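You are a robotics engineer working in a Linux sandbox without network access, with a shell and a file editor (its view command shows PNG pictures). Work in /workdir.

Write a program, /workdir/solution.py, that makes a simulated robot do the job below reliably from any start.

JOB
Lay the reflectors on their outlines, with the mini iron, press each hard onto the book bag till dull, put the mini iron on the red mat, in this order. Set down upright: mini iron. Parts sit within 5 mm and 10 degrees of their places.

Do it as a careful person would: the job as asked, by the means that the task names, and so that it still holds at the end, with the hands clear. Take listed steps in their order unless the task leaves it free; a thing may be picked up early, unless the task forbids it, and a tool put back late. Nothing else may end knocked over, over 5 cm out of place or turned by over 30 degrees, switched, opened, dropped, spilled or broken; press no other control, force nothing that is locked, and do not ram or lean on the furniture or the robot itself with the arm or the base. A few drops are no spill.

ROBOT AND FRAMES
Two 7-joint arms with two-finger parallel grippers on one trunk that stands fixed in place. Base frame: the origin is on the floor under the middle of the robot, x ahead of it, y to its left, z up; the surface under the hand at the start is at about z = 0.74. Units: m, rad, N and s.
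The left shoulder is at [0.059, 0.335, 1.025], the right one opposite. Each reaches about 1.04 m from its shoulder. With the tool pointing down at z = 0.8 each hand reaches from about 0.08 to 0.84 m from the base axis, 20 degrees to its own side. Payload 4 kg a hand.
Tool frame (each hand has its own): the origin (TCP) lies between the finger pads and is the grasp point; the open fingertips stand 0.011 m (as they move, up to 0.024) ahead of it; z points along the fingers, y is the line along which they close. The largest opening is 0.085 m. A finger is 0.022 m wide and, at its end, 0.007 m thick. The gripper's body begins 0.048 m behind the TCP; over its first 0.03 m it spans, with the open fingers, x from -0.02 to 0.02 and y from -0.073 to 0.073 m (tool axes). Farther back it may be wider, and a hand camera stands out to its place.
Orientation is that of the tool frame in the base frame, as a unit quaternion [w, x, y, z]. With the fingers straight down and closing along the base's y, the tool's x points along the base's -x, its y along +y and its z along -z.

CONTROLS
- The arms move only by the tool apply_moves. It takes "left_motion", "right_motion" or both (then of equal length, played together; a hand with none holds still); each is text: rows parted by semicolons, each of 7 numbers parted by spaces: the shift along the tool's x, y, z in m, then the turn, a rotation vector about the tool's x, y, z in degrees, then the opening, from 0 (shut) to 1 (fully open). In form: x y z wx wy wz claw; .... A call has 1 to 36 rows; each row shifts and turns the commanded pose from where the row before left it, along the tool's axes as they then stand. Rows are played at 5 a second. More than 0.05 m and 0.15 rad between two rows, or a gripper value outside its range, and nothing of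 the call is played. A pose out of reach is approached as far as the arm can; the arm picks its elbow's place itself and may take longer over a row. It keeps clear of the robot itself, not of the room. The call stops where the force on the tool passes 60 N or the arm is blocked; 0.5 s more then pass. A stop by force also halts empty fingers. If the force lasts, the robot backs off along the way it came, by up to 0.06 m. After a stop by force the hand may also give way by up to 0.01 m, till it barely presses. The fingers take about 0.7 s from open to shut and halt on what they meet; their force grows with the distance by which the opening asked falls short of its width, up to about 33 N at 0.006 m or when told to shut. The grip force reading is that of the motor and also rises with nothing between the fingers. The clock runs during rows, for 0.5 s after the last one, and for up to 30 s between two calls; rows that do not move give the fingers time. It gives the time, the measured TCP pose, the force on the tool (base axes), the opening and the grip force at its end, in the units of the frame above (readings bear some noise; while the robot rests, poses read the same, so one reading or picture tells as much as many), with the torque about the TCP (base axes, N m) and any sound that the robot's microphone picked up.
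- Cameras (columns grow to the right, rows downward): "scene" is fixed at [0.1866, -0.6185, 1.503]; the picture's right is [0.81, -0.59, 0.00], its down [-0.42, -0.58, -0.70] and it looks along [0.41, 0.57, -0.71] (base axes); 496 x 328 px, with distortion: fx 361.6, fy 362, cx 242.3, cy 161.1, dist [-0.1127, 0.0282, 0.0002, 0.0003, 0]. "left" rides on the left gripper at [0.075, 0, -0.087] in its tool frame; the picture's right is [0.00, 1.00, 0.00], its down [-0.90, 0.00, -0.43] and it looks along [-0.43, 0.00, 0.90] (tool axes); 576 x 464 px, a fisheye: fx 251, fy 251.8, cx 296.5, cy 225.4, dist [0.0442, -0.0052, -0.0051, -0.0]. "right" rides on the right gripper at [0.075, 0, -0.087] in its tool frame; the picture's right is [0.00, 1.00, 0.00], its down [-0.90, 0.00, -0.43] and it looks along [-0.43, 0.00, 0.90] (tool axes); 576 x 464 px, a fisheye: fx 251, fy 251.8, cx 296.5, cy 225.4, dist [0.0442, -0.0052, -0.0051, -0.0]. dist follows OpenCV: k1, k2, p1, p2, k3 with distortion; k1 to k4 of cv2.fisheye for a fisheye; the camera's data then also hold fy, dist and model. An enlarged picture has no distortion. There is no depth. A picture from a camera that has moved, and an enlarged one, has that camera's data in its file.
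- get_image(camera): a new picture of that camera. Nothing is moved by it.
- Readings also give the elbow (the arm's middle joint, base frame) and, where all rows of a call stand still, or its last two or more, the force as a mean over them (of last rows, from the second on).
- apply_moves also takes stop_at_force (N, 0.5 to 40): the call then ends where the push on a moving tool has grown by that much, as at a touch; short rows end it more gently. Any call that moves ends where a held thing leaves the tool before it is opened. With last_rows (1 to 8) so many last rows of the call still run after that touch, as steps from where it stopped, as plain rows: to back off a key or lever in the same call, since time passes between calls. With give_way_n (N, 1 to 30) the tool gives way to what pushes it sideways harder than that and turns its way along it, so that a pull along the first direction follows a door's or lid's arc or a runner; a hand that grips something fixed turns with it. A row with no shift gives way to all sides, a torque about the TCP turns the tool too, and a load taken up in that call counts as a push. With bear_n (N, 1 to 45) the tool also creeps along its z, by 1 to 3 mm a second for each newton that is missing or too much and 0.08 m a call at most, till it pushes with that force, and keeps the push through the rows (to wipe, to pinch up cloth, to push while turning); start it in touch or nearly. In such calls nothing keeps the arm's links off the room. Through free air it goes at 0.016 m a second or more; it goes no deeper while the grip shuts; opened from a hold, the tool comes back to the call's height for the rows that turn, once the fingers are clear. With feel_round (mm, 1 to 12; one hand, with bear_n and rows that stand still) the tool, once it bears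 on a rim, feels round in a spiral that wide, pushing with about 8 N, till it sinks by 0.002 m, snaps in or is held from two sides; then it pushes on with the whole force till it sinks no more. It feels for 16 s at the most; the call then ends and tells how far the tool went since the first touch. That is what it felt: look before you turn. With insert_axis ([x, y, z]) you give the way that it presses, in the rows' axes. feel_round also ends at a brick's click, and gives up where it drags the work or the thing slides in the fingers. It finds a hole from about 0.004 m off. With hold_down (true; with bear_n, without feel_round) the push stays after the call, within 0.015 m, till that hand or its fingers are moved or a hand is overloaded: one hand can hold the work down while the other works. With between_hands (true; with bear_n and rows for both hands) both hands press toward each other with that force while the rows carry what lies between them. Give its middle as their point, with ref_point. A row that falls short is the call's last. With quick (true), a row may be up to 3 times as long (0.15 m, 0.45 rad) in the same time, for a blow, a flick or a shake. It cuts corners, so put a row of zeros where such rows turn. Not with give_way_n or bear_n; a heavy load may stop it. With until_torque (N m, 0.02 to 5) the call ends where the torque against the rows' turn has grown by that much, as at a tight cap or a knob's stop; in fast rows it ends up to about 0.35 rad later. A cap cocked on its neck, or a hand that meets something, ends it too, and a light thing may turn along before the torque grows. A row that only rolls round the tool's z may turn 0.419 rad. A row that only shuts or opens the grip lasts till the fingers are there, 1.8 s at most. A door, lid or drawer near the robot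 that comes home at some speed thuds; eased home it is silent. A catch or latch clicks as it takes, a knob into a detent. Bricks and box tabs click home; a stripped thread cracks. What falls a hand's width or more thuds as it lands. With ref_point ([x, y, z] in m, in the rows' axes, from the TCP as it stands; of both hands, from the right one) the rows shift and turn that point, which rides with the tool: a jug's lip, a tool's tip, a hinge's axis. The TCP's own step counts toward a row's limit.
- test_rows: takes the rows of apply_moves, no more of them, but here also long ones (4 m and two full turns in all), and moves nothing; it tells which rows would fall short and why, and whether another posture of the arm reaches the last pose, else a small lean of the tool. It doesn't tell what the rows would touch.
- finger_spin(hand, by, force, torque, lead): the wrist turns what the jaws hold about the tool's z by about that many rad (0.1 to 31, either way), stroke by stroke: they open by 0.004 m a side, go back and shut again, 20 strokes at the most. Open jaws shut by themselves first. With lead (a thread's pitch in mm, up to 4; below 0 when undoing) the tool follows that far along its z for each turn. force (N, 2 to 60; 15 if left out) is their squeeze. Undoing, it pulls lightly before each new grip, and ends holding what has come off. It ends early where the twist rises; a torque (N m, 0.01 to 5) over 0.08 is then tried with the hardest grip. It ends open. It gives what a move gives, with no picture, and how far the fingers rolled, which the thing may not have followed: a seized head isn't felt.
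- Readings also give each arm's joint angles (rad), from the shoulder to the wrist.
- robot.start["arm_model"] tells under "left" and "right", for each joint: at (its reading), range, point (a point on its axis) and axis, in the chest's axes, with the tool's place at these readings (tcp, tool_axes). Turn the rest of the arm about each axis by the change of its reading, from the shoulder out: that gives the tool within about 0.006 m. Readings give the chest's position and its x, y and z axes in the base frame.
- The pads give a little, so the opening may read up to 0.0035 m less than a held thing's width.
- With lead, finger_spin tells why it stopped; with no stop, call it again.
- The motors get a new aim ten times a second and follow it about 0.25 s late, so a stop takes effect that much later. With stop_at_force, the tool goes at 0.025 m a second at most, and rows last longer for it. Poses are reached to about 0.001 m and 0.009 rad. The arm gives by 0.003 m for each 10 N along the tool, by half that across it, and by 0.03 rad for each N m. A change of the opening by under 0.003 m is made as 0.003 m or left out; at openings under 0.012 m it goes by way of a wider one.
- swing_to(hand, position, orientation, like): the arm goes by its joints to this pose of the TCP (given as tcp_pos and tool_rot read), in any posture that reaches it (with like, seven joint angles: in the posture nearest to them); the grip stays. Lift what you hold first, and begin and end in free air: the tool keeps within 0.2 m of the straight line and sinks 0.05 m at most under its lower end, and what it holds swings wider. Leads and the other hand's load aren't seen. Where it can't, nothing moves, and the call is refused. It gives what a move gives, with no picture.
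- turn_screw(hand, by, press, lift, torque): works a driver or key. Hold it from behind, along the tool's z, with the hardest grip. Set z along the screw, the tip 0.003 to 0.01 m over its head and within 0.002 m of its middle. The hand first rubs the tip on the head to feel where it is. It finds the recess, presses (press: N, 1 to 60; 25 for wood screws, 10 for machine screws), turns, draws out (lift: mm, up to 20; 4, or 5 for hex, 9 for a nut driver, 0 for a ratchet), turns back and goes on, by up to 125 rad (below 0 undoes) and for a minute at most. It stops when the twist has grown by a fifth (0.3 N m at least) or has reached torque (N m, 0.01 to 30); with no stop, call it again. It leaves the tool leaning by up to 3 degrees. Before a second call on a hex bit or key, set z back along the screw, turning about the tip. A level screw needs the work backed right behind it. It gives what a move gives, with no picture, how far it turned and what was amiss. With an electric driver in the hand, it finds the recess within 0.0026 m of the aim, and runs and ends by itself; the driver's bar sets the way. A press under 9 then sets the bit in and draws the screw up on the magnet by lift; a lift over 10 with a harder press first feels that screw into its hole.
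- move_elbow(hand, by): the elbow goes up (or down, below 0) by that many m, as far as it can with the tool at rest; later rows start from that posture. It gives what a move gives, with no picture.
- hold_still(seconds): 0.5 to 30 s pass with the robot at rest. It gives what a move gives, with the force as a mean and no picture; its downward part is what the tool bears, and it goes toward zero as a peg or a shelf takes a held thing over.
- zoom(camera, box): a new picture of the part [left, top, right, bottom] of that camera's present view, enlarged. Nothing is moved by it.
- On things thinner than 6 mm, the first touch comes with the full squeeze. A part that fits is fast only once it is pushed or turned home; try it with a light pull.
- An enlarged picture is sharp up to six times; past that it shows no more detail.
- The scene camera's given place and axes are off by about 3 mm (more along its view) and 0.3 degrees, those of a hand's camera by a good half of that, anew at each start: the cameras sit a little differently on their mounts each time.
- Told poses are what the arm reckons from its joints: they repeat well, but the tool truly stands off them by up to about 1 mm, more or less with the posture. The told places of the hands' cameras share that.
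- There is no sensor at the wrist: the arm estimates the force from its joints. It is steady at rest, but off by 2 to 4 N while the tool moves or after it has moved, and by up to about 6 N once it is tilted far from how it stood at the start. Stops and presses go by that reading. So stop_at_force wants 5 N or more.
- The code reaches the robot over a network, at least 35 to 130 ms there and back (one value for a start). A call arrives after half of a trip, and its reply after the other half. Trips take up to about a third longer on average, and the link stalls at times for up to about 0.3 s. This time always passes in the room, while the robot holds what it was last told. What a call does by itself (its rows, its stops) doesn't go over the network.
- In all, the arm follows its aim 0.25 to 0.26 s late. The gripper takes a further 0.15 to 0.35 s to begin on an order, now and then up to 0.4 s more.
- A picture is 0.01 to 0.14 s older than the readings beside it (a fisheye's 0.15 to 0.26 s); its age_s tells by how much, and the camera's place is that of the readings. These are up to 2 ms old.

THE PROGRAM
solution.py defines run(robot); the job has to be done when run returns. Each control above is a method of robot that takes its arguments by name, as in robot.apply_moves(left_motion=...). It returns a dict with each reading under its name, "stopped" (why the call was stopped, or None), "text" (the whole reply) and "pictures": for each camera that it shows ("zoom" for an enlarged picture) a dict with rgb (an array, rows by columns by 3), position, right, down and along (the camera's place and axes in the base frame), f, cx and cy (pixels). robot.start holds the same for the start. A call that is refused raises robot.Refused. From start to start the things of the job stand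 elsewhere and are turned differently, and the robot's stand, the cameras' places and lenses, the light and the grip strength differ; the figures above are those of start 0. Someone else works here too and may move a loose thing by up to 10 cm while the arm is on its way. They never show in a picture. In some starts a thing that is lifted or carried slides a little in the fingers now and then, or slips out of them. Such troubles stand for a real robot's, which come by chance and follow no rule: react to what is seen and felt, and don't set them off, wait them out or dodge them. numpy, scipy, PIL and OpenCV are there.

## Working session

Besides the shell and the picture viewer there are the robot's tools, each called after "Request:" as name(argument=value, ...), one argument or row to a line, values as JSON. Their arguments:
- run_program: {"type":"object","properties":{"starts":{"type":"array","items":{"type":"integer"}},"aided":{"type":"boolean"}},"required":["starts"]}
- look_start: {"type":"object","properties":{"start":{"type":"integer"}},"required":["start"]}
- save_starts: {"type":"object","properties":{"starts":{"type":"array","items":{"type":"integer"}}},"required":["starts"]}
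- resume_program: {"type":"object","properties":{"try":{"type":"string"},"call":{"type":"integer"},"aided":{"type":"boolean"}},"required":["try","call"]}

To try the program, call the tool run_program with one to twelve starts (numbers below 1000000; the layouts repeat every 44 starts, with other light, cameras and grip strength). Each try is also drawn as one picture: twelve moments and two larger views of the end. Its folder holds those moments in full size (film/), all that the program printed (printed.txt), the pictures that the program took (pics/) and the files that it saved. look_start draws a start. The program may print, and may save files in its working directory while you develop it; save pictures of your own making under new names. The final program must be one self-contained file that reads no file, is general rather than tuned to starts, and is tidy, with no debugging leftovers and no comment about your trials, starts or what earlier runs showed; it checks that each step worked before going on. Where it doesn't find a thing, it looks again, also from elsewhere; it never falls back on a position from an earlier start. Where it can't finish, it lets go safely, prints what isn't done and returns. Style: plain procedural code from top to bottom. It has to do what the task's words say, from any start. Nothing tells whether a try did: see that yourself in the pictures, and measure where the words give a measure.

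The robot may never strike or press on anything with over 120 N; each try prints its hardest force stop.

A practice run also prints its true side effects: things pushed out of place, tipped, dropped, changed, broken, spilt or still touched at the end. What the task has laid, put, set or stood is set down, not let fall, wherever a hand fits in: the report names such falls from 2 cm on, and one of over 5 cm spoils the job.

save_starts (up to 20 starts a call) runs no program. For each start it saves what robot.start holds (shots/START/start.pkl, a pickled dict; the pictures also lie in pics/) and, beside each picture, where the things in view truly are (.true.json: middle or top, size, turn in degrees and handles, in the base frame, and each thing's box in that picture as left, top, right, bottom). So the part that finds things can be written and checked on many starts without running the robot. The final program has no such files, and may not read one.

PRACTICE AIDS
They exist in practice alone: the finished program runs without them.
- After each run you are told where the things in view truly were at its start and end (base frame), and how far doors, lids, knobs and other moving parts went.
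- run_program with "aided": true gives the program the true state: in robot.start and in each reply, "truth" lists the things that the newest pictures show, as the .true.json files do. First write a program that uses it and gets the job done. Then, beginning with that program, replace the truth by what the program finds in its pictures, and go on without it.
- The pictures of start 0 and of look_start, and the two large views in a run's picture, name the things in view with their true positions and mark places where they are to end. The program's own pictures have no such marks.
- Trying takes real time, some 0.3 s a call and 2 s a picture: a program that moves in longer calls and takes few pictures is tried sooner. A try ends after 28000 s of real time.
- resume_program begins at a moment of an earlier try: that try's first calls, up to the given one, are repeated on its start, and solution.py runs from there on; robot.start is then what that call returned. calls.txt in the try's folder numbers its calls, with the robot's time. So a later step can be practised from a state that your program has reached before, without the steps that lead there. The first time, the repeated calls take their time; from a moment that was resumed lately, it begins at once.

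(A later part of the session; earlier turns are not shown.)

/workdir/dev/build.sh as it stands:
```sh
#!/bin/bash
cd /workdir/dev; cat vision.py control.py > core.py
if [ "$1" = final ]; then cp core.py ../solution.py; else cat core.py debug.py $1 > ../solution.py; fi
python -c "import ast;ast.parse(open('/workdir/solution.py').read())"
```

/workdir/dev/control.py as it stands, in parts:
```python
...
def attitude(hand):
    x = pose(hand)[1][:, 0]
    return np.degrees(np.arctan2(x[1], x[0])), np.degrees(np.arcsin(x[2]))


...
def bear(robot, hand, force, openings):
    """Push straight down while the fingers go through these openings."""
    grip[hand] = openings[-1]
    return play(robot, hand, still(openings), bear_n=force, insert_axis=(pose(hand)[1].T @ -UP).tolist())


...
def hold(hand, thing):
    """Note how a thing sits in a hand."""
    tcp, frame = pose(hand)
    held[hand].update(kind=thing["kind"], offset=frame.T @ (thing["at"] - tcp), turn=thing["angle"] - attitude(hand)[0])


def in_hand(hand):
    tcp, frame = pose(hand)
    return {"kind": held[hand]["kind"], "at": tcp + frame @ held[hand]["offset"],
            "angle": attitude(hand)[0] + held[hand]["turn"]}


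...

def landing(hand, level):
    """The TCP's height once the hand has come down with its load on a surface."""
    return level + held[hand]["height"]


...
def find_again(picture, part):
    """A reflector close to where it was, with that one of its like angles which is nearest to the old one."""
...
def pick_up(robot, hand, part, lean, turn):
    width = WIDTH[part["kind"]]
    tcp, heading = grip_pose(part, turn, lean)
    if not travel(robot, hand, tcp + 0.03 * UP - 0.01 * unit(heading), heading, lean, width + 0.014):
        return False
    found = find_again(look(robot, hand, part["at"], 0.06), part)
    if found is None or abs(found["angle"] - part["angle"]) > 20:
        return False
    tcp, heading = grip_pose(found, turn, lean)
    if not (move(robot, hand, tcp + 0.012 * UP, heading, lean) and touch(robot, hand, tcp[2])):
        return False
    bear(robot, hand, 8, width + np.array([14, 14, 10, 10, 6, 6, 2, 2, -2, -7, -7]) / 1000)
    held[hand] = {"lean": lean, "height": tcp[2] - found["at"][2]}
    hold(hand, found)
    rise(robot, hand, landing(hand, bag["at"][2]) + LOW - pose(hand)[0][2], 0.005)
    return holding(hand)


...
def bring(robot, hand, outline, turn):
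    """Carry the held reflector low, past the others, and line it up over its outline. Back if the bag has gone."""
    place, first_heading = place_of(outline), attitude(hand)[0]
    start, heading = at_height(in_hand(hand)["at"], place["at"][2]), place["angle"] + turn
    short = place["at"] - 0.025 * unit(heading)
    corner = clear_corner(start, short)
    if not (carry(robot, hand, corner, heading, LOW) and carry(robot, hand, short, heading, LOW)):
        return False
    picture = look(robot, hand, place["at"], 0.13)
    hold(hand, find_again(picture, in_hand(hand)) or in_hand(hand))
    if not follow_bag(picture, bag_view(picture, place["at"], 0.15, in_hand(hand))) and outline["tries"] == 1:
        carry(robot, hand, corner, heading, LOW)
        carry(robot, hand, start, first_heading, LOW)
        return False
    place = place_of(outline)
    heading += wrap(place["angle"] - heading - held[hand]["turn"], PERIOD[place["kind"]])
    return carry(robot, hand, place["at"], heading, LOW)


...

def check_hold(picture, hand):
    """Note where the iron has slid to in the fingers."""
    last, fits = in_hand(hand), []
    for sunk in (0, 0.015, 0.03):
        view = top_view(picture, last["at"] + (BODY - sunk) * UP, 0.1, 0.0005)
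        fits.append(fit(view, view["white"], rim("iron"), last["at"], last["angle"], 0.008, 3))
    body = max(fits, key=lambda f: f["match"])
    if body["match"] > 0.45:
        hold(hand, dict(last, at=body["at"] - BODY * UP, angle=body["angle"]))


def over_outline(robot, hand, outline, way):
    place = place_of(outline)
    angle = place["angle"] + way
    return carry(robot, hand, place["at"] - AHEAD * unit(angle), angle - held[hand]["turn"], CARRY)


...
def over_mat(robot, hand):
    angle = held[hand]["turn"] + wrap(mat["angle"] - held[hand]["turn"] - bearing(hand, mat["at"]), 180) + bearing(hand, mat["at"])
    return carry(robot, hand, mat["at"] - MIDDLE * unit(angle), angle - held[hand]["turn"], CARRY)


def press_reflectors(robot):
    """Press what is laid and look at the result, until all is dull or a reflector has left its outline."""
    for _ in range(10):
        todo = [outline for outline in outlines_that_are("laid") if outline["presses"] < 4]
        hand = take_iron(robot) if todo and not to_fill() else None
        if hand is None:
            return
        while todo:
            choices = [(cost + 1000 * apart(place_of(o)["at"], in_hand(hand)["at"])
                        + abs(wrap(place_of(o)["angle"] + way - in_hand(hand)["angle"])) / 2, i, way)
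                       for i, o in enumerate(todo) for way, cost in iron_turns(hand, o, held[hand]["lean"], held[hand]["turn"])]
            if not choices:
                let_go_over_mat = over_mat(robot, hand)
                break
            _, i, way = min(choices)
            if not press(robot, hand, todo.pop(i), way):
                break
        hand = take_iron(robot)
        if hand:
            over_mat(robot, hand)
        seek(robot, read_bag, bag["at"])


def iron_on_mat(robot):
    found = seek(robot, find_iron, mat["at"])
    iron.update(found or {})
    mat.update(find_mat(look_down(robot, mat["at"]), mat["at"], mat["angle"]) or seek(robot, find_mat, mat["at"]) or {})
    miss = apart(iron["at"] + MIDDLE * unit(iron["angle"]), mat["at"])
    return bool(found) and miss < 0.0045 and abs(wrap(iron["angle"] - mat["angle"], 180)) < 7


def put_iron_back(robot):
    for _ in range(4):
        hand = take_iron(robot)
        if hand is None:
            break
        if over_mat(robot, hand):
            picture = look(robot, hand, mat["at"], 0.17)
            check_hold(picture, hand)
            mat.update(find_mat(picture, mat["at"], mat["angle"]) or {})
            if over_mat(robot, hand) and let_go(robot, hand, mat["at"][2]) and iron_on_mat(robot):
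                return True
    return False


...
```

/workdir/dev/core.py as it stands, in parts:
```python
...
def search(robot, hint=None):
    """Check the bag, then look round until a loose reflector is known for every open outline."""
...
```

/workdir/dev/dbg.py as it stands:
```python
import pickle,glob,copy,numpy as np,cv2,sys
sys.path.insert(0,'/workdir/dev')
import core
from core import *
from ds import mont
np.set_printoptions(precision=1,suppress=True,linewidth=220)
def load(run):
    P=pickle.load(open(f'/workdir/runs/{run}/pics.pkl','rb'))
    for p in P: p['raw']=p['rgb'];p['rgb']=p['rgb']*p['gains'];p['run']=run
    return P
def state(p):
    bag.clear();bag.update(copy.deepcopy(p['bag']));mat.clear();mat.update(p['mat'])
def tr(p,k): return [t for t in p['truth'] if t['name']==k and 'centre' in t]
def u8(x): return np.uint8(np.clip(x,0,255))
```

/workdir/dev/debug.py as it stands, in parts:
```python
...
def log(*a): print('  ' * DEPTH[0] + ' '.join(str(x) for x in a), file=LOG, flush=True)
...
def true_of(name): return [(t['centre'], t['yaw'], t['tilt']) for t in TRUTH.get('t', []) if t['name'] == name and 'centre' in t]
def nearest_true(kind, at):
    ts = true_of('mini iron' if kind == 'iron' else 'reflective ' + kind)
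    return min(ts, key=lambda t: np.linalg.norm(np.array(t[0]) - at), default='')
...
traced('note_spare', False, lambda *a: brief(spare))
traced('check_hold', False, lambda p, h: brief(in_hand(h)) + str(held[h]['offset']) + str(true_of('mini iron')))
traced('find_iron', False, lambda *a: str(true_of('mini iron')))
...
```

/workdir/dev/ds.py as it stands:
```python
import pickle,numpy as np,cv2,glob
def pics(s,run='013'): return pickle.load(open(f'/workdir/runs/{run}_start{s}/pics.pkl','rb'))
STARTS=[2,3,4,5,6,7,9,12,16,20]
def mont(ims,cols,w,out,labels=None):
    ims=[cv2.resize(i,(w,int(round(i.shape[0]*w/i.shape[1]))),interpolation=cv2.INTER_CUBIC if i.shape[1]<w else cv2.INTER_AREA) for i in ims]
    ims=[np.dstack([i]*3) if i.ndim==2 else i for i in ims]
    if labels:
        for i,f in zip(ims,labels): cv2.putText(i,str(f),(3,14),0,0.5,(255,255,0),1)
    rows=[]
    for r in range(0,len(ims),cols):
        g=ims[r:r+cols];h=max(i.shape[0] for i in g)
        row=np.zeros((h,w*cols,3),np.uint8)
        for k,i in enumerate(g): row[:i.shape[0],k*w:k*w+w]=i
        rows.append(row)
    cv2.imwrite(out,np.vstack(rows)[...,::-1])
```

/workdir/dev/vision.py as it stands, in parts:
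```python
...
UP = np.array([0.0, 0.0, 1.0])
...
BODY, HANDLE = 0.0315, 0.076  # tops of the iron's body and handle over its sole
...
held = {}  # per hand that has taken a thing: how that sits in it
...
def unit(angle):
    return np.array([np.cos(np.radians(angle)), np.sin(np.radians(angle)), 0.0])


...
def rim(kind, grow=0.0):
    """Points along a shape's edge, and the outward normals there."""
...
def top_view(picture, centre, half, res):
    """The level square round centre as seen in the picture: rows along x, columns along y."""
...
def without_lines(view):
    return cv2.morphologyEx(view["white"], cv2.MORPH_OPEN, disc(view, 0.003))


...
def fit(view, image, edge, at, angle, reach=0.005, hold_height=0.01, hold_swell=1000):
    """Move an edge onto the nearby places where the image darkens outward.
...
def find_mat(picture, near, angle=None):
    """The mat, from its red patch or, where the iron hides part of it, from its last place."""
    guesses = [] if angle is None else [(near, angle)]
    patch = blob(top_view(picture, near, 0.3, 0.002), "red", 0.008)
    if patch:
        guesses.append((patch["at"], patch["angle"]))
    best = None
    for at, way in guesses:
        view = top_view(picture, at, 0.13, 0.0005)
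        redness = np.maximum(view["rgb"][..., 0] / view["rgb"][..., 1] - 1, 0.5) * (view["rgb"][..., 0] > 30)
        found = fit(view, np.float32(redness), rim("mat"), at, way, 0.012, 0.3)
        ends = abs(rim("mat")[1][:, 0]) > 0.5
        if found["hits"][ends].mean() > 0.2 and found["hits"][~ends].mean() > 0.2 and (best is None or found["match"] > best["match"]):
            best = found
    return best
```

```bash
cd /workdir/dev; python - <<'E'
s=open('vision.py').read()
old='''        redness = np.maximum(view["rgb"][..., 0] / view["rgb"][..., 1] - 1, 0.5) * (view["rgb"][..., 0] > 30)
'''
new='''        redness = np.maximum(1 - view["rgb"][..., 1] / view["rgb"][..., 0], 0.25) * (view["rgb"][..., 0] > 30)
'''
assert old in s;s=s.replace(old,new);open('vision.py','w').write(s)
s=open('control.py').read()
def rep(a,b):
    global s
    assert s.count(a)==1,a
    s=s.replace(a,b)
rep('''    bear(robot, hand, 8, width + np.array([14, 14, 10, 10, 6, 6, 2, 2, -2, -7, -7]) / 1000)
''','''    openings = width + np.array([14, 14, 10, 10, 6, 6, 2, 2, -2, -7, -7]) / 1000
    for first in (0, 8, 9):  # a finger that nudges the reflector can end the call early
        if bear(robot, hand, 8, openings[first:]):
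            break
''')
rep('''    hold(hand, find_again(picture, in_hand(hand)) or in_hand(hand))
''','''    check_hold(picture, hand)
''')
i=s.index('def check_hold');j=s.index('def over_outline')
s=s[:i]+s[j:]
rep('''def landing(hand, level):''','''def check_hold(picture, hand):
    """Note where the held thing has slid to in the fingers, if the picture shows it."""
    last, fits = in_hand(hand), []
    top, sinks = (BODY, (0, 0.015, 0.03)) if last["kind"] == "iron" else (0, (0, 0.006))
    for sunk in sinks:
        view = top_view(picture, last["at"] + (top - sunk) * UP, 0.1, 0.0004)
        for slid in (0, -0.007, 0.007):
            at = last["at"] + slid * unit(attitude(hand)[0])
            found = fit(view, without_lines(view), rim(last["kind"]), at, last["angle"], 0.006, 3)
            fits.append((found["match"] - 20 * sunk - 8 * abs(slid), found))
    score, found = max(fits, key=lambda pair: pair[0])
    if found["match"] > 0.45:
        hold(hand, dict(last, at=found["at"] - top * UP, angle=last["angle"] if last["kind"] == "dot" else found["angle"]))


def landing(hand, level):''')
rep('''                let_go_over_mat = over_mat(robot, hand)
''','''                put_iron_back(robot)
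''')
rep('''def put_iron_back(robot):
''','''def put_iron_back(robot):
    if not held and iron_on_mat(robot):
        return True
''')
open('control.py','w').write(s)
s=open('debug.py').read()
rep("str(held[h]['offset']) + str(true_of('mini iron'))","str(held[h]['offset']) + str(nearest_true(held[h]['kind'], in_hand(h)['at']))")
open('debug.py','w').write(s)
E
./build.sh
```

```text
(no output)
```

Request:
run_program(
  starts=[2,4,7,12,16,20,9,3],
  aided=true,
)

```text
start 2: the program ran to its end; ended at 455 s after 222 calls; force stops 0; side effects: none; picture: runs/016_start2/film.png
truly, at the start (base frame, m): book bag middle [0.604, 0.02, 0.756], turned -90.0 degrees; reflective chevron middle [0.607, 0.383, 0.757], turned -90.0 degrees; reflective chevron middle [0.607, 0.315, 0.757], turned -90.0 degrees; reflective chevron middle [0.607, 0.247, 0.757], turned -90.0 degrees; reflective dot middle [0.522, 0.36, 0.757], turned -90.0 degrees; reflective dot middle [0.522, 0.27, 0.757], turned -90.0 degrees; reflective bar middle [0.697, 0.383, 0.757], turned -90.0 degrees; reflective bar middle [0.697, 0.315, 0.757], turned -90.0 degrees; reflective bar middle [0.697, 0.247, 0.757], turned -90.0 degrees; mini iron middle [0.591, -0.27, 0.792], turned 0.0 degrees; red mat top [0.587, -0.27, 0.754], turned 0.0 degrees; mini iron slider middle [0.631, -0.27, 0.792], slid to 0.011 (shut 0.0, open 0.011); red mat middle [0.587, -0.27, 0.751], turned 0.0 degrees; reflector board middle [0.607, 0.02, 0.748], turned -90.0 degrees
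truly, at the end (base frame, m): book bag middle [0.606, 0.022, 0.756], turned -90.0 degrees; reflective chevron middle [0.621, 0.077, 0.766], turned -89.0 degrees; reflective chevron middle [0.621, 0.021, 0.766], turned -89.0 degrees; reflective chevron middle [0.62, -0.034, 0.766], turned -90.0 degrees; reflective dot middle [0.619, 0.137, 0.766], turned -30.0 degrees; reflective dot middle [0.62, -0.094, 0.766], turned -60.0 degrees; reflective bar middle [0.539, 0.116, 0.766], turned 0.0 degrees; reflective bar middle [0.54, 0.022, 0.766], turned 0.0 degrees; reflective bar middle [0.539, -0.073, 0.766], turned 0.0 degrees; mini iron middle [0.589, -0.269, 0.792], turned 0.0 degrees; red mat top [0.588, -0.269, 0.754], turned 0.0 degrees; mini iron slider middle [0.629, -0.269, 0.792], slid to 0.011 (shut 0.0, open 0.011); red mat middle [0.588, -0.269, 0.751], turned 0.0 degrees
truly, parts that move: mini iron slider slides from 0 (shut) to 11 (open) mm: 11 at the start, 11 to 11 on the way, 11 at the end
All reflectors are pressed on, and the iron is on its mat.

start 4: the program ran to its end; ended at 488 s after 226 calls; force stops 0; side effects: none; picture: runs/016_start4/film.png
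truly, at the start (base frame, m): book bag middle [0.604, -0.13, 0.756], turned -90.0 degrees; reflective chevron middle [0.607, 0.233, 0.757], turned -90.0 degrees; reflective chevron middle [0.607, 0.165, 0.757], turned -90.0 degrees; reflective chevron middle [0.607, 0.097, 0.757], turned -90.0 degrees; reflective dot middle [0.522, 0.21, 0.757], turned -90.0 degrees; reflective dot middle [0.522, 0.12, 0.757], turned -90.0 degrees; reflective bar middle [0.697, 0.233, 0.757], turned -90.0 degrees; reflective bar middle [0.697, 0.165, 0.757], turned -90.0 degrees; reflective bar middle [0.697, 0.097, 0.757], turned -90.0 degrees; mini iron middle [0.591, -0.42, 0.792], turned 0.0 degrees; red mat top [0.587, -0.42, 0.754], turned 0.0 degrees; mini iron slider middle [0.631, -0.42, 0.792], slid to 0.011 (shut 0.0, open 0.011); red mat middle [0.587, -0.42, 0.751], turned 0.0 degrees; reflector board middle [0.607, -0.13, 0.748], turned -90.0 degrees
truly, at the end (base frame, m): book bag middle [0.607, -0.128, 0.756], turned -90.0 degrees; reflective chevron middle [0.62, -0.074, 0.766], turned -90.0 degrees; reflective chevron middle [0.62, -0.127, 0.766], turned -90.0 degrees; reflective chevron middle [0.621, -0.182, 0.766], turned -90.0 degrees; reflective dot middle [0.619, -0.013, 0.766], turned -30.0 degrees; reflective dot middle [0.619, -0.244, 0.766], turned -151.0 degrees; reflective bar middle [0.54, -0.034, 0.766], turned 1.0 degrees; reflective bar middle [0.54, -0.128, 0.766], turned 180.0 degrees; reflective bar middle [0.541, -0.223, 0.766], turned 180.0 degrees; mini iron middle [0.589, -0.42, 0.792], turned 1.0 degrees; red mat top [0.588, -0.42, 0.754], turned 0.0 degrees; mini iron slider middle [0.629, -0.419, 0.792], slid to 0.011 (shut 0.0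, open 0.011); red mat middle [0.588, -0.42, 0.751], turned 0.0 degrees; reflector board middle [0.608, -0.13, 0.748], turned -90.0 degrees
truly, parts that move: mini iron slider slides from 0 (shut) to 11 (open) mm: 11 at the start, 11 to 11 on the way, 11 at the end
All reflectors are pressed on, and the iron is on its mat.

start 7: the program ran to its end; ended at 523 s after 245 calls; force stops 0; side effects: none; picture: runs/016_start7/film.png
truly, at the start (base frame, m): book bag middle [0.604, -0.08, 0.756], turned -90.0 degrees; reflective chevron middle [0.607, 0.283, 0.757], turned -90.0 degrees; reflective chevron middle [0.607, 0.215, 0.757], turned -90.0 degrees; reflective chevron middle [0.607, 0.147, 0.757], turned -90.0 degrees; reflective dot middle [0.522, 0.26, 0.757], turned -90.0 degrees; reflective dot middle [0.522, 0.17, 0.757], turned -90.0 degrees; reflective bar middle [0.697, 0.283, 0.757], turned -90.0 degrees; reflective bar middle [0.697, 0.215, 0.757], turned -90.0 degrees; reflective bar middle [0.697, 0.147, 0.757], turned -90.0 degrees; mini iron middle [0.591, -0.37, 0.792], turned 0.0 degrees; red mat top [0.587, -0.37, 0.754], turned 0.0 degrees; reflector board middle [0.607, -0.08, 0.748], turned -90.0 degrees; mini iron slider middle [0.631, -0.37, 0.792], slid to 0.011 (shut 0.0, open 0.011); red mat middle [0.587, -0.37, 0.751], turned 0.0 degrees
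truly, at the end (base frame, m): book bag middle [0.607, -0.078, 0.756], turned -90.0 degrees; reflective chevron middle [0.62, -0.021, 0.766], turned -90.0 degrees; reflective chevron middle [0.62, -0.079, 0.766], turned -90.0 degrees; reflective chevron middle [0.62, -0.133, 0.766], turned -89.0 degrees; reflective dot middle [0.621, 0.036, 0.766], turned -23.0 degrees; reflective dot middle [0.62, -0.194, 0.766], turned -150.0 degrees; reflective bar middle [0.541, 0.017, 0.766], turned 1.0 degrees; reflective bar middle [0.54, -0.078, 0.766], turned 0.0 degrees; reflective bar middle [0.54, -0.173, 0.766], turned 179.0 degrees; mini iron middle [0.588, -0.37, 0.792], turned 0.0 degrees; red mat top [0.588, -0.37, 0.754], turned 0.0 degrees; mini iron slider middle [0.628, -0.37, 0.792], slid to 0.011 (shut 0.0, open 0.011); red mat middle [0.588, -0.37, 0.751], turned 0.0 degrees; reflector board middle [0.608, -0.08, 0.748], turned -90.0 degrees
truly, parts that move: mini iron slider slides from 0 (shut) to 11 (open) mm: 11 at the start, 11 to 11 on the way, 11 at the end
All reflectors are pressed on, and the iron is on its mat.

start 12: the program ran to its end; ended at 457 s after 226 calls; force stops 0; side effects: none; picture: runs/016_start12/film.png
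truly, at the start (base frame, m): book bag middle [0.654, 0.07, 0.756], turned -90.0 degrees; reflective chevron middle [0.657, 0.433, 0.757], turned -90.0 degrees; reflective chevron middle [0.657, 0.365, 0.757], turned -90.0 degrees; reflective chevron middle [0.657, 0.297, 0.757], turned -90.0 degrees; reflective dot middle [0.572, 0.41, 0.757], turned -90.0 degrees; reflective dot middle [0.572, 0.32, 0.757], turned -90.0 degrees; reflective bar middle [0.747, 0.433, 0.757], turned -90.0 degrees; reflective bar middle [0.747, 0.365, 0.757], turned -90.0 degrees; reflective bar middle [0.747, 0.297, 0.757], turned -90.0 degrees; mini iron middle [0.641, -0.22, 0.792], turned 0.0 degrees; red mat top [0.637, -0.22, 0.754], turned 0.0 degrees; mini iron slider middle [0.681, -0.22, 0.792], slid to 0.011 (shut 0.0, open 0.011); red mat middle [0.637, -0.22, 0.751], turned 0.0 degrees; reflector board middle [0.657, 0.07, 0.748], turned -90.0 degrees
truly, at the end (base frame, m): book bag middle [0.657, 0.072, 0.756], turned -90.0 degrees; reflective chevron middle [0.67, 0.13, 0.766], turned -90.0 degrees; reflective chevron middle [0.67, 0.071, 0.766], turned -90.0 degrees; reflective chevron middle [0.671, 0.017, 0.766], turned -89.0 degrees; reflective dot middle [0.67, 0.188, 0.766], turned -30.0 degrees; reflective dot middle [0.669, -0.043, 0.766], turned -23.0 degrees; reflective bar middle [0.591, 0.167, 0.766], turned 0.0 degrees; reflective bar middle [0.591, 0.072, 0.766], turned 0.0 degrees; reflective bar middle [0.59, -0.022, 0.766], turned 0.0 degrees; mini iron middle [0.64, -0.22, 0.792], turned 0.0 degrees; red mat top [0.638, -0.22, 0.754], turned 0.0 degrees; red mat middle [0.638, -0.22, 0.751], turned 0.0 degrees; mini iron slider middle [0.681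, -0.22, 0.792], slid to 0.011 (shut 0.0, open 0.011)
truly, parts that move: mini iron slider slides from 0 (shut) to 11 (open) mm: 11 at the start, 11 to 11 on the way, 11 at the end
All reflectors are pressed on, and the iron is on its mat.

start 16: the program ran to its end; ended at 466 s after 226 calls; force stops 0; side effects: none; picture: runs/016_start16/film.png
truly, at the start (base frame, m): book bag middle [0.654, -0.08, 0.756], turned -90.0 degrees; reflective chevron middle [0.657, 0.283, 0.757], turned -90.0 degrees; reflective chevron middle [0.657, 0.215, 0.757], turned -90.0 degrees; reflective chevron middle [0.657, 0.147, 0.757], turned -90.0 degrees; reflective dot middle [0.572, 0.26, 0.757], turned -90.0 degrees; reflective dot middle [0.572, 0.17, 0.757], turned -90.0 degrees; reflective bar middle [0.747, 0.283, 0.757], turned -90.0 degrees; reflective bar middle [0.747, 0.215, 0.757], turned -90.0 degrees; reflective bar middle [0.747, 0.147, 0.757], turned -90.0 degrees; mini iron middle [0.641, -0.37, 0.792], turned 0.0 degrees; red mat top [0.637, -0.37, 0.754], turned 0.0 degrees; mini iron slider middle [0.681, -0.37, 0.792], slid to 0.011 (shut 0.0, open 0.011); red mat middle [0.637, -0.37, 0.751], turned 0.0 degrees; reflector board middle [0.657, -0.08, 0.748], turned -90.0 degrees
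truly, at the end (base frame, m): book bag middle [0.657, -0.078, 0.756], turned -90.0 degrees; reflective chevron middle [0.67, -0.021, 0.766], turned -91.0 degrees; reflective chevron middle [0.671, -0.077, 0.766], turned -89.0 degrees; reflective chevron middle [0.671, -0.133, 0.766], turned -90.0 degrees; reflective dot middle [0.67, 0.037, 0.766], turned -30.0 degrees; reflective dot middle [0.67, -0.194, 0.766], turned -151.0 degrees; reflective bar middle [0.59, 0.017, 0.766], turned 0.0 degrees; reflective bar middle [0.591, -0.078, 0.766], turned 0.0 degrees; reflective bar middle [0.591, -0.172, 0.766], turned 180.0 degrees; mini iron middle [0.638, -0.369, 0.792], turned 0.0 degrees; red mat top [0.638, -0.37, 0.754], turned 0.0 degrees; red mat middle [0.638, -0.37, 0.751], turned 0.0 degrees; mini iron slider middle [0.679, -0.369, 0.792], slid to 0.011 (shut 0.0, open 0.011)
truly, parts that move: mini iron slider slides from 0 (shut) to 11 (open) mm: 11 at the start, 11 to 11 on the way, 11 at the end
All reflectors are pressed on, and the iron is on its mat.

start 20: the program ran to its end; ended at 481 s after 227 calls; force stops 0; side effects: none; picture: runs/016_start20/film.png
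truly, at the start (base frame, m): book bag middle [0.654, -0.13, 0.756], turned -90.0 degrees; reflective chevron middle [0.657, 0.233, 0.757], turned -90.0 degrees; reflective chevron middle [0.657, 0.165, 0.757], turned -90.0 degrees; reflective chevron middle [0.657, 0.097, 0.757], turned -90.0 degrees; reflective dot middle [0.572, 0.21, 0.757], turned -90.0 degrees; reflective dot middle [0.572, 0.12, 0.757], turned -90.0 degrees; reflective bar middle [0.747, 0.233, 0.757], turned -90.0 degrees; reflective bar middle [0.747, 0.165, 0.757], turned -90.0 degrees; reflective bar middle [0.747, 0.097, 0.757], turned -90.0 degrees; mini iron middle [0.641, -0.42, 0.792], turned 0.0 degrees; red mat top [0.637, -0.42, 0.754], turned 0.0 degrees; reflector board middle [0.657, -0.13, 0.748], turned -90.0 degrees; mini iron slider middle [0.681, -0.42, 0.792], slid to 0.011 (shut 0.0, open 0.011); red mat middle [0.637, -0.42, 0.751], turned 0.0 degrees
truly, at the end (base frame, m): book bag middle [0.658, -0.128, 0.756], turned -90.0 degrees; reflective chevron middle [0.669, -0.073, 0.766], turned -91.0 degrees; reflective chevron middle [0.67, -0.128, 0.766], turned -90.0 degrees; reflective chevron middle [0.672, -0.184, 0.766], turned -88.0 degrees; reflective dot middle [0.672, -0.013, 0.766], turned -30.0 degrees; reflective dot middle [0.67, -0.244, 0.766], turned -150.0 degrees; reflective bar middle [0.592, -0.034, 0.766], turned 0.0 degrees; reflective bar middle [0.591, -0.129, 0.766], turned 180.0 degrees; reflective bar middle [0.59, -0.223, 0.766], turned 180.0 degrees; mini iron middle [0.637, -0.42, 0.792], turned 0.0 degrees; red mat top [0.638, -0.42, 0.754], turned 0.0 degrees; red mat middle [0.638, -0.42, 0.751], turned 0.0 degrees; mini iron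 slider middle [0.678, -0.42, 0.792], slid to 0.011 (shut 0.0, open 0.011); reflector board middle [0.658, -0.13, 0.748], turned -90.0 degrees
truly, parts that move: mini iron slider slides from 0 (shut) to 11 (open) mm: 11 at the start, 11 to 11 on the way, 11 at the end
All reflectors are pressed on, and the iron is on its mat.

start 9: the program ran to its end; ended at 465 s after 226 calls; force stops 0; side effects: none; picture: runs/016_start9/film.png
truly, at the start (base frame, m): book bag middle [0.654, 0.02, 0.756], turned -90.0 degrees; reflective chevron middle [0.657, 0.383, 0.757], turned -90.0 degrees; reflective chevron middle [0.657, 0.315, 0.757], turned -90.0 degrees; reflective chevron middle [0.657, 0.247, 0.757], turned -90.0 degrees; reflective dot middle [0.572, 0.36, 0.757], turned -90.0 degrees; reflective dot middle [0.572, 0.27, 0.757], turned -90.0 degrees; reflective bar middle [0.747, 0.383, 0.757], turned -90.0 degrees; reflective bar middle [0.747, 0.315, 0.757], turned -90.0 degrees; reflective bar middle [0.747, 0.247, 0.757], turned -90.0 degrees; mini iron middle [0.641, -0.27, 0.792], turned 0.0 degrees; red mat top [0.637, -0.27, 0.754], turned 0.0 degrees; mini iron slider middle [0.681, -0.27, 0.792], slid to 0.011 (shut 0.0, open 0.011); red mat middle [0.637, -0.27, 0.751], turned 0.0 degrees
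truly, at the end (base frame, m): book bag middle [0.658, 0.022, 0.756], turned -90.0 degrees; reflective chevron middle [0.671, 0.077, 0.766], turned -89.0 degrees; reflective chevron middle [0.671, 0.021, 0.766], turned -90.0 degrees; reflective chevron middle [0.67, -0.032, 0.766], turned -91.0 degrees; reflective dot middle [0.671, 0.137, 0.766], turned -29.0 degrees; reflective dot middle [0.67, -0.093, 0.766], turned -67.0 degrees; reflective bar middle [0.591, 0.118, 0.766], turned 0.0 degrees; reflective bar middle [0.591, 0.022, 0.766], turned 1.0 degrees; reflective bar middle [0.592, -0.073, 0.766], turned 0.0 degrees; mini iron middle [0.638, -0.27, 0.792], turned -1.0 degrees; red mat top [0.638, -0.27, 0.754], turned 0.0 degrees; red mat middle [0.638, -0.27, 0.751], turned 0.0 degrees; mini iron slider middle [0.679, -0.271, 0.792], slid to 0.011 (shut 0.0, open 0.011)
truly, parts that move: mini iron slider slides from 0 (shut) to 11 (open) mm: 11 at the start, 11 to 11 on the way, 11 at the end
All reflectors are pressed on, and the iron is on its mat.

start 3: the program ran to its end; ended at 475 s after 221 calls; force stops 0; side effects: none; picture: runs/016_start3/film.png
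truly, at the start (base frame, m): book bag middle [0.604, -0.08, 0.756], turned -90.0 degrees; reflective chevron middle [0.607, 0.283, 0.757], turned -90.0 degrees; reflective chevron middle [0.607, 0.215, 0.757], turned -90.0 degrees; reflective chevron middle [0.607, 0.147, 0.757], turned -90.0 degrees; reflective dot middle [0.522, 0.26, 0.757], turned -90.0 degrees; reflective dot middle [0.522, 0.17, 0.757], turned -90.0 degrees; reflective bar middle [0.697, 0.283, 0.757], turned -90.0 degrees; reflective bar middle [0.697, 0.215, 0.757], turned -90.0 degrees; reflective bar middle [0.697, 0.147, 0.757], turned -90.0 degrees; mini iron middle [0.591, -0.37, 0.792], turned 0.0 degrees; red mat top [0.587, -0.37, 0.754], turned 0.0 degrees; mini iron slider middle [0.631, -0.37, 0.792], slid to 0.011 (shut 0.0, open 0.011); red mat middle [0.587, -0.37, 0.751], turned 0.0 degrees; reflector board middle [0.607, -0.08, 0.748], turned -90.0 degrees
truly, at the end (base frame, m): book bag middle [0.607, -0.078, 0.756], turned -90.0 degrees; reflective chevron middle [0.621, -0.024, 0.766], turned -89.0 degrees; reflective chevron middle [0.62, -0.079, 0.766], turned -90.0 degrees; reflective chevron middle [0.619, -0.134, 0.766], turned -90.0 degrees; reflective dot middle [0.619, 0.037, 0.766], turned -30.0 degrees; reflective dot middle [0.62, -0.193, 0.766], turned -150.0 degrees; reflective bar middle [0.54, 0.017, 0.766], turned 1.0 degrees; reflective bar middle [0.54, -0.078, 0.766], turned 0.0 degrees; reflective bar middle [0.54, -0.173, 0.766], turned -180.0 degrees; mini iron middle [0.587, -0.369, 0.792], turned 0.0 degrees; red mat top [0.588, -0.37, 0.754], turned 0.0 degrees; mini iron slider middle [0.627, -0.369, 0.792], slid to 0.011 (shut 0.0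, open 0.011); red mat middle [0.588, -0.37, 0.751], turned 0.0 degrees; reflector board middle [0.607, -0.08, 0.748], turned -90.0 degrees
truly, parts that move: mini iron slider slides from 0 (shut) to 11 (open) mm: 11 at the start, 11 to 11 on the way, 11 at the end
All reflectors are pressed on, and the iron is on its mat.
```

```bash
cd /workdir/dev; cat > ev.py <<'E'
import sys,glob,re,numpy as np,pickle
for d in sorted(glob.glob(f'/workdir/runs/{sys.argv[1]}_start*'),key=lambda d:int(d.split('start')[-1])):
    L=open(d+'/log.txt').read().split('\n')
    ev=[]
    for i,l in enumerate(L):
        if re.search(r'< (pick_up|bring|press|follow_bag|let_go|iron_on_mat|put_iron_back|find_bag) False',l) or re.search(r'< (find_again|find_iron|find_mat|learn_bag|plan_iron) None',l): ev.append(f"{i+1}:{l.split('<')[1].strip()[:22].strip()}")
        elif '#' in l and 'stopped' in l and not ('stop_at_force' in l and 'force on the to' in l): ev.append(f"{i+1}:STOP "+l.split('):')[-1].strip()[:28]+('(bear)' if 'bear_n' in l else ''))
        elif 'TROUBLE' in l: ev.append(f"{i+1}:{l.strip()[:60]}")
    J=[re.search(r'<O (\w+) .*?\] (\w+) t(\d+) p(\d+) miss ([\d.]+) shine ([\d.]+)',l).groups() for l in L if '< judge' in l]
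    last=J[-8:]
    br=[float(j[5]) for j in J if j[3]=='0' and j[1]=='laid'];du=[float(j[5]) for j in J if j[1]=='dull']
    n=lambda s:sum(s in l for l in L)
    print(d.split('/')[-1],''.join(j[1][0] for j in last),'miss',max(float(j[4]) for j in last),f"bright {min(br,default=0)} dull {max(du,default=0)}",'lays',n('> lay '),'press',n('> press'),'grasp',n('> grasp_iron'),'seat',n('> grip_handle'),'swing',n(' swing '),'|',open(d+'/printed.txt').read().strip()[:14])
    if ev: print('     ',' ; '.join(ev))
E
python ev.py 016
```

```text
016_start2 dddddddd miss 3.2 bright 1.52 dull 0.7 lays 8 press 8 grasp 1 seat 1 swing 2 | All reflectors
      35:STOP the held thing left the tool(bear) ; 65:STOP the held thing left the tool(bear) ; 95:STOP the held thing left the tool(bear) ; 241:STOP the held thing left the tool(bear)
016_start3 dddddddd miss 1.3 bright 1.36 dull 0.72 lays 8 press 8 grasp 1 seat 1 swing 2 | All reflectors
      36:STOP the held thing left the tool(bear) ; 95:STOP the held thing left the tool(bear)
016_start4 dddddddd miss 2.6 bright 1.44 dull 0.7 lays 8 press 8 grasp 1 seat 1 swing 2 | All reflectors
      99:STOP the held thing left the tool(bear) ; 160:STOP the held thing left the tool(bear) ; 219:STOP the held thing left the tool(bear)
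016_start7 dddddddd miss 2.8 bright 1.46 dull 0.71 lays 9 press 8 grasp 1 seat 1 swing 2 | All reflectors
      39:STOP the held thing left the tool(bear) ; 69:STOP the held thing left the tool(bear) ; 99:STOP the held thing left the tool(bear) ; 160:STOP the held thing left the tool(bear) ; 190:STOP the held thing left the tool(bear) ; 220:STOP the held thing left the tool(bear) ; 250:STOP the held thing left the tool(bear) ; 255:STOP the held thing left the tool ; 256:bring False ; 260:let_go False
016_start9 dddddddd miss 3.2 bright 1.49 dull 0.72 lays 8 press 8 grasp 1 seat 1 swing 2 | All reflectors
      38:STOP the held thing left the tool(bear) ; 68:STOP the held thing left the tool(bear) ; 98:STOP the held thing left the tool(bear) ; 128:STOP the held thing left the tool(bear) ; 216:STOP the held thing left the tool(bear)
016_start12 dddddddd miss 3.0 bright 1.45 dull 0.69 lays 8 press 8 grasp 1 seat 2 swing 2 | All reflectors
      38:STOP the held thing left the tool(bear) ; 68:STOP the held thing left the tool(bear) ; 98:STOP the held thing left the tool(bear) ; 339:STOP the arm was blocked; the com(bear) ; 349:STOP the arm was blocked; the com(bear)
016_start16 dddddddd miss 2.7 bright 1.38 dull 0.76 lays 8 press 8 grasp 1 seat 1 swing 2 | All reflectors
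      36:STOP the held thing left the tool(bear) ; 66:STOP the held thing left the tool(bear) ; 96:STOP the held thing left the tool(bear) ; 157:STOP the held thing left the tool(bear) ; 216:STOP the held thing left the tool(bear)
016_start20 dddddddd miss 3.3 bright 1.4 dull 0.73 lays 8 press 8 grasp 1 seat 1 swing 2 | All reflectors
      37:STOP the held thing left the tool(bear) ; 68:STOP the held thing left the tool(bear) ; 128:STOP the held thing left the tool(bear) ; 159:STOP the held thing left the tool(bear)
```

```bash
cd /workdir/runs; sed -n 322,362p 016_start12/log.txt | cut -c1-250; echo; sed -n 30,38p 016_start2/log.txt | cut -c1-200; echo; sed -n 250,262p 016_start7/log.txt | cut -c1-220;  grep -n "note_spare" 016_start7/log.txt | cut -c1-200 | tail -4
```

```text
> press [, right, <O chevron [0.666 0.069] laid t1 p0 miss 1.9 shine 1.66>, 105]
  # 171 t=322.4 apply right [0.6604, 0.0682, 0.867] o 0.0275 F [-2.1, 2.0, -5.4] q [ 0.6  0.9 -0.1  1.1  0.3  0.9 -0.5]  
  # 172 zoom {'camera': 'right', 'box': [128, 72, 464, 409]} pic 36 press
  < check_hold None <iron [0.6577 0.0663 0.8088] 375.3 m0.00>[-0.0229  0.0007  0.0536]([0.677, 0.073, 0.847], 15.0, 1)
  < follow_bag True <bag [0.6369 0.0696 0.7618] 90.1 llllllll>[([0.655, 0.07, 0.756], -90.0, 0)]
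  # 173 t=323.9 apply right [0.6611, 0.0676, 0.866] o 0.0275 F [-1.7, 1.8, -4.5] q [ 0.6  0.9 -0.1  1.1  0.3  0.9 -0.5]  
  # 174 t=327.1 apply right [0.6611, 0.0677, 0.8257] o 0.0275 F [0.5, 2.3, -2.1] q [ 0.6  1.  -0.1  1.1  0.3  0.8 -0.6] {'stop_at_force': 6} stopped in row 13 (right hand): the force on the tool changed by as much as was asked; the commanded pose now
  # 175 t=334.8 apply right [0.668, 0.0731, 0.8251] o 0.0275 F [-3.8, -0.3, 30.9] q [ 0.6  1.  -0.1  1.1  0.3  0.7 -0.6] {'bear_n': 35} 
  # 176 t=336.1 apply right [0.662, 0.0683, 0.8381] o 0.0275 F [-1.2, 1.9, -5.2] q [ 0.6  1.  -0.1  1.1  0.3  0.8 -0.5]  
< press True 
> press [, right, <O chevron [0.666 0.124] laid t1 p0 miss 1.9 shine 1.69>, 105]
  # 177 t=337.7 apply right [0.6605, 0.123, 0.8674] o 0.0275 F [-0.9, 2.3, -5.3] q [ 0.7  1.  -0.1  0.9  0.3  1.  -0.6]  
  # 178 zoom {'camera': 'right', 'box': [128, 73, 464, 408]} pic 37 press
  < check_hold None <iron [0.6577 0.1212 0.8092] 375.2 m0.00>[-0.0229  0.0007  0.0536]([0.677, 0.127, 0.847], 15.0, 2)
  < follow_bag True <bag [0.6372 0.07   0.7625] 90.1 llllllll>[([0.655, 0.07, 0.756], -90.0, 0)]
  # 179 t=339.2 apply right [0.6616, 0.1237, 0.8677] o 0.0275 F [-0.9, 2.0, -5.9] q [ 0.7  1.  -0.1  0.9  0.3  1.  -0.6]  
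  # 180 t=342.4 apply right [0.6629, 0.1245, 0.8256] o 0.0275 F [-1.1, 1.3, -4.3] q [ 0.7  1.  -0.1  0.9  0.3  0.9 -0.6] {'stop_at_force': 6} stopped in row 14 (right hand): the force on the tool changed by as much as was asked; the commanded pose no
  # 181 t=350.7 apply right [0.668, 0.129, 0.8252] o 0.0275 F [-0.9, 1.6, -3.0] q [ 0.7  1.1 -0.   0.9  0.3  0.8 -0.6] {'bear_n': 35} stopped in row 36 (right hand): the arm was blocked; the commanded pose is now the measured one
  # 182 t=352.0 apply right [0.6684, 0.1296, 0.8714] o 0.0275 F [-0.8, 1.9, -7.3] q [ 0.7  1.  -0.1  0.9  0.3  0.9 -0.6]  
< press True 
> press [, right, <O dot [0.666 0.184] laid t1 p0 miss 1.3 shine 1.55>, 300]
  # 183 t=354.0 apply right [0.6614, 0.1818, 0.8678] o 0.0275 F [-1.7, 0.8, -5.0] q [ 0.7  1.1 -0.2  0.6  0.2  1.1 -0.3]  
  # 184 zoom {'camera': 'right', 'box': [128, 73, 464, 408]} pic 38 press
  < check_hold None <iron [0.6591 0.1797 0.8096] 390.1 m0.00>[-0.0229  0.0007  0.0536]([0.676, 0.19, 0.847], 30.0, 2)
  < follow_bag True <bag [0.6383 0.071  0.7632] 90.1 llllllll>[([0.655, 0.071, 0.756], -90.0, 0)]
  # 185 t=355.4 apply right [0.6622, 0.1835, 0.8684] o 0.0275 F [-1.3, 0.8, -5.1] q [ 0.7  1.1 -0.2  0.6  0.2  1.1 -0.3]  
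  # 186 t=358.8 apply right [0.6632, 0.1844, 0.8261] o 0.0275 F [-2.2, 1.9, -4.4] q [ 0.7  1.2 -0.1  0.7  0.2  1.  -0.3] {'stop_at_force': 6} stopped in row 14 (right hand): the force on the tool changed by as much as was asked; the commanded pose no
  # 187 t=367.0 apply right [0.6696, 0.19, 0.8252] o 0.0275 F [-2.3, 0.5, -3.2] q [ 0.7  1.2 -0.1  0.7  0.2  0.9 -0.3] {'bear_n': 35} stopped in row 36 (right hand): the arm was blocked; the commanded pose is now the measured one
  # 188 t=368.4 apply right [0.67, 0.1905, 0.8713] o 0.0275 F [-0.2, 2.0, -5.0] q [ 0.7  1.1 -0.1  0.6  0.2  1.  -0.3]  
< press True 
> press [, right, <O bar [0.587 0.165] laid t1 p0 miss 2.5 shine 1.57>, 0]
  # 189 t=371.9 apply right [0.5869, 0.1605, 0.8681] o 0.0275 F [-0.7, 0.8, -6.3] q [ 0.4  1.1 -0.6  0.9  0.2  1.1  0.8]  
  # 190 zoom {'camera': 'right', 'box': [128, 73, 464, 409]} pic 39 press
  < check_hold None <iron [0.5877 0.1556 0.8089] 449.9 m0.00>[-0.0247  0.0007  0.054 ]([0.587, 0.177, 0.848], 90.0, 2)
  < follow_bag True <bag [0.6364 0.0709 0.7656] 88.8 llllllll>[([0.656, 0.071, 0.756], -90.0, 0)]
  # 191 t=373.4 apply right [0.5869, 0.1627, 0.8714] o 0.0275 F [-0.1, 0.7, -6.3] q [ 0.4  1.1 -0.6  0.9  0.2  1.1  0.8]  
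  # 192 t=376.7 apply right [0.5873, 0.1634, 0.8265] o 0.0275 F [-0.8, 1.6, -3.0] q [ 0.4  1.1 -0.5  0.9  0.2  1.   0.8] {'stop_at_force': 6} stopped in row 14 (right hand): the force on the tool changed by as much as was asked; the commanded pose no
  # 193 t=384.5 apply right [0.5901, 0.1667, 0.8252] o 0.0275 F [-3.9, -2.5, 30.6] q [ 0.4  1.1 -0.6  0.9  0.2  0.9  0.8] {'bear_n': 35} 
  # 194 t=385.8 apply right [0.5859, 0.1641, 0.8403] o 0.0275 F [-0.5, 2.8, -5.7] q [ 0.4  1.1 -0.5  0.9  0.2  1.   0.8]  
< press True 
> press [, right, <O bar [0.586 0.071] laid t1 p0 miss 1.6 shine 1.46>, 0]

    # 11 t=25.0 apply left [0.6052, 0.2684, 0.8093] o 0.0704 F [-1.1, -1.1, -0.8] q [-0.2  0.9 -0.5  1.4  0.5  1.   1.1]  
    # 12 zoom {'camera': 'left', 'box': [200, 109, 393, 303]} pic 4 pick_up
    < find_again <chevron [0.6078 0.248  0.7593] 269.9 m1.00> <chevron [0.6054 0.2476 0.7592] 269.8 m1.00>([0.607, 0.247, 0.757], -90.0, 0)
    # 13 t=26.4 apply left [0.6083, 0.2584, 0.791] o 0.0704 F [-0.1, -1.4, 0.9] q [-0.1  0.9 -0.5  1.4  0.5  0.9  1.1]  
    # 14 t=28.9 apply left [0.6082, 0.2586, 0.7649] o 0.0704 F [-2.7, -0.6, 1.7] q [-0.1  1.  -0.5  1.4  0.5  0.9  1.1] {'stop_at_force': 6} stopped in row 10 (left hand): the force on the tool change
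    # 15 t=31.6 apply left [0.6092, 0.2582, 0.7687] o 0.0561 F [-0.6, 0.0, -0.5] q [-0.1  0.9 -0.5  1.4  0.5  0.9  1.1] {'bear_n': 8} stopped in row 7 (left hand): the held thing left the tool; the co
    # 16 t=33.2 apply left [0.6103, 0.2582, 0.769] o 0.0561 F [-3.4, 0.8, 9.2] q [-0.1  0.9 -0.5  1.4  0.5  0.9  1.1] {'bear_n': 8} 
    # 17 t=35.2 apply left [0.6097, 0.2575, 0.7957] o 0.0561 F [-1.5, 0.2, -0.5] q [-0.1  0.9 -0.5  1.4  0.5  0.9  1.1]  
  < pick_up True 

    # 138 t=263.9 apply left [0.6698, 0.2823, 0.7719] o 0.0384 F [-0.3, 1.2, -1.3] q [ 0.1  1.   0.1  1.2 -0.1  1.  -0. ] {'bear_n': 8} stopped in row 6 (left hand): the held thing left the tool; the commanded pose is no
    # 139 t=266.2 apply left [0.6713, 0.2822, 0.7725] o 0.032 F [-2.1, 1.4, 7.4] q [ 0.1  1.   0.1  1.2 -0.1  1.  -0. ] {'bear_n': 8} 
    # 140 t=268.2 apply left [0.6702, 0.2823, 0.8005] o 0.032 F [-1.1, 0.3, -3.1] q [ 0.1  0.9  0.1  1.2 -0.1  1.  -0. ]  
  < pick_up True 
  > bring [, left, <O bar [0.537 0.015] open t1 p0 miss 0.0 shine 0.00>, 0]
    # 141 t=270.3 apply left [0.6179, 0.2732, 0.8023] o 0.025 F [-0.3, 0.0, -1.4] q [ 0.2  0.8  0.2  1.4 -0.2  0.9 -0.6]  stopped in row 8 (left hand): the held thing left the tool; the commanded pose is now the measured
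  < bring False 
  > let_go [, left, 0.74]
    # 142 t=272.3 apply left [0.6179, 0.2727, 0.8026] o 0.0445 F [-0.4, 0.0, -1.4] q [ 0.2  0.8  0.2  1.4 -0.2  0.9 -0.6]  
    # 143 t=273.6 apply left [0.618, 0.2729, 0.8326] o 0.0445 F [0.2, -0.4, -2.8] q [ 0.2  0.8  0.2  1.4 -0.2  1.  -0.6]  
  < let_go False 
  > search [, [0.618  0.2729 0.8326]]
    # 144 t=275.0 apply left [0.6174, 0.2732, 0.8802] o 0.0445 F [0.1, -0.8, -1.5] q [ 0.2  0.7  0.2  1.3 -0.2  1.1 -0.6]  
275:    < note_spare None []
279:    < note_spare None [<bar [0.6581 0.2873 0.7602] 24.6 m1.00>]
323:  < note_spare None []
440:< note_spare None []
```

```bash
cd /workdir/dev; python - <<'E'
from dbg import *
ims=[];lab=[]
for s in [2,3,4,7,9,12,16,20]:
    P=load(f'016_start{s}')
    k=max(i for i,p in enumerate(P) if p['tag']=='press')
    ims.append(u8(P[k+1]['rgb']));lab.append(s)
mont(ims,4,400,'a.png',lab)
E
```

```text
(no output)
```

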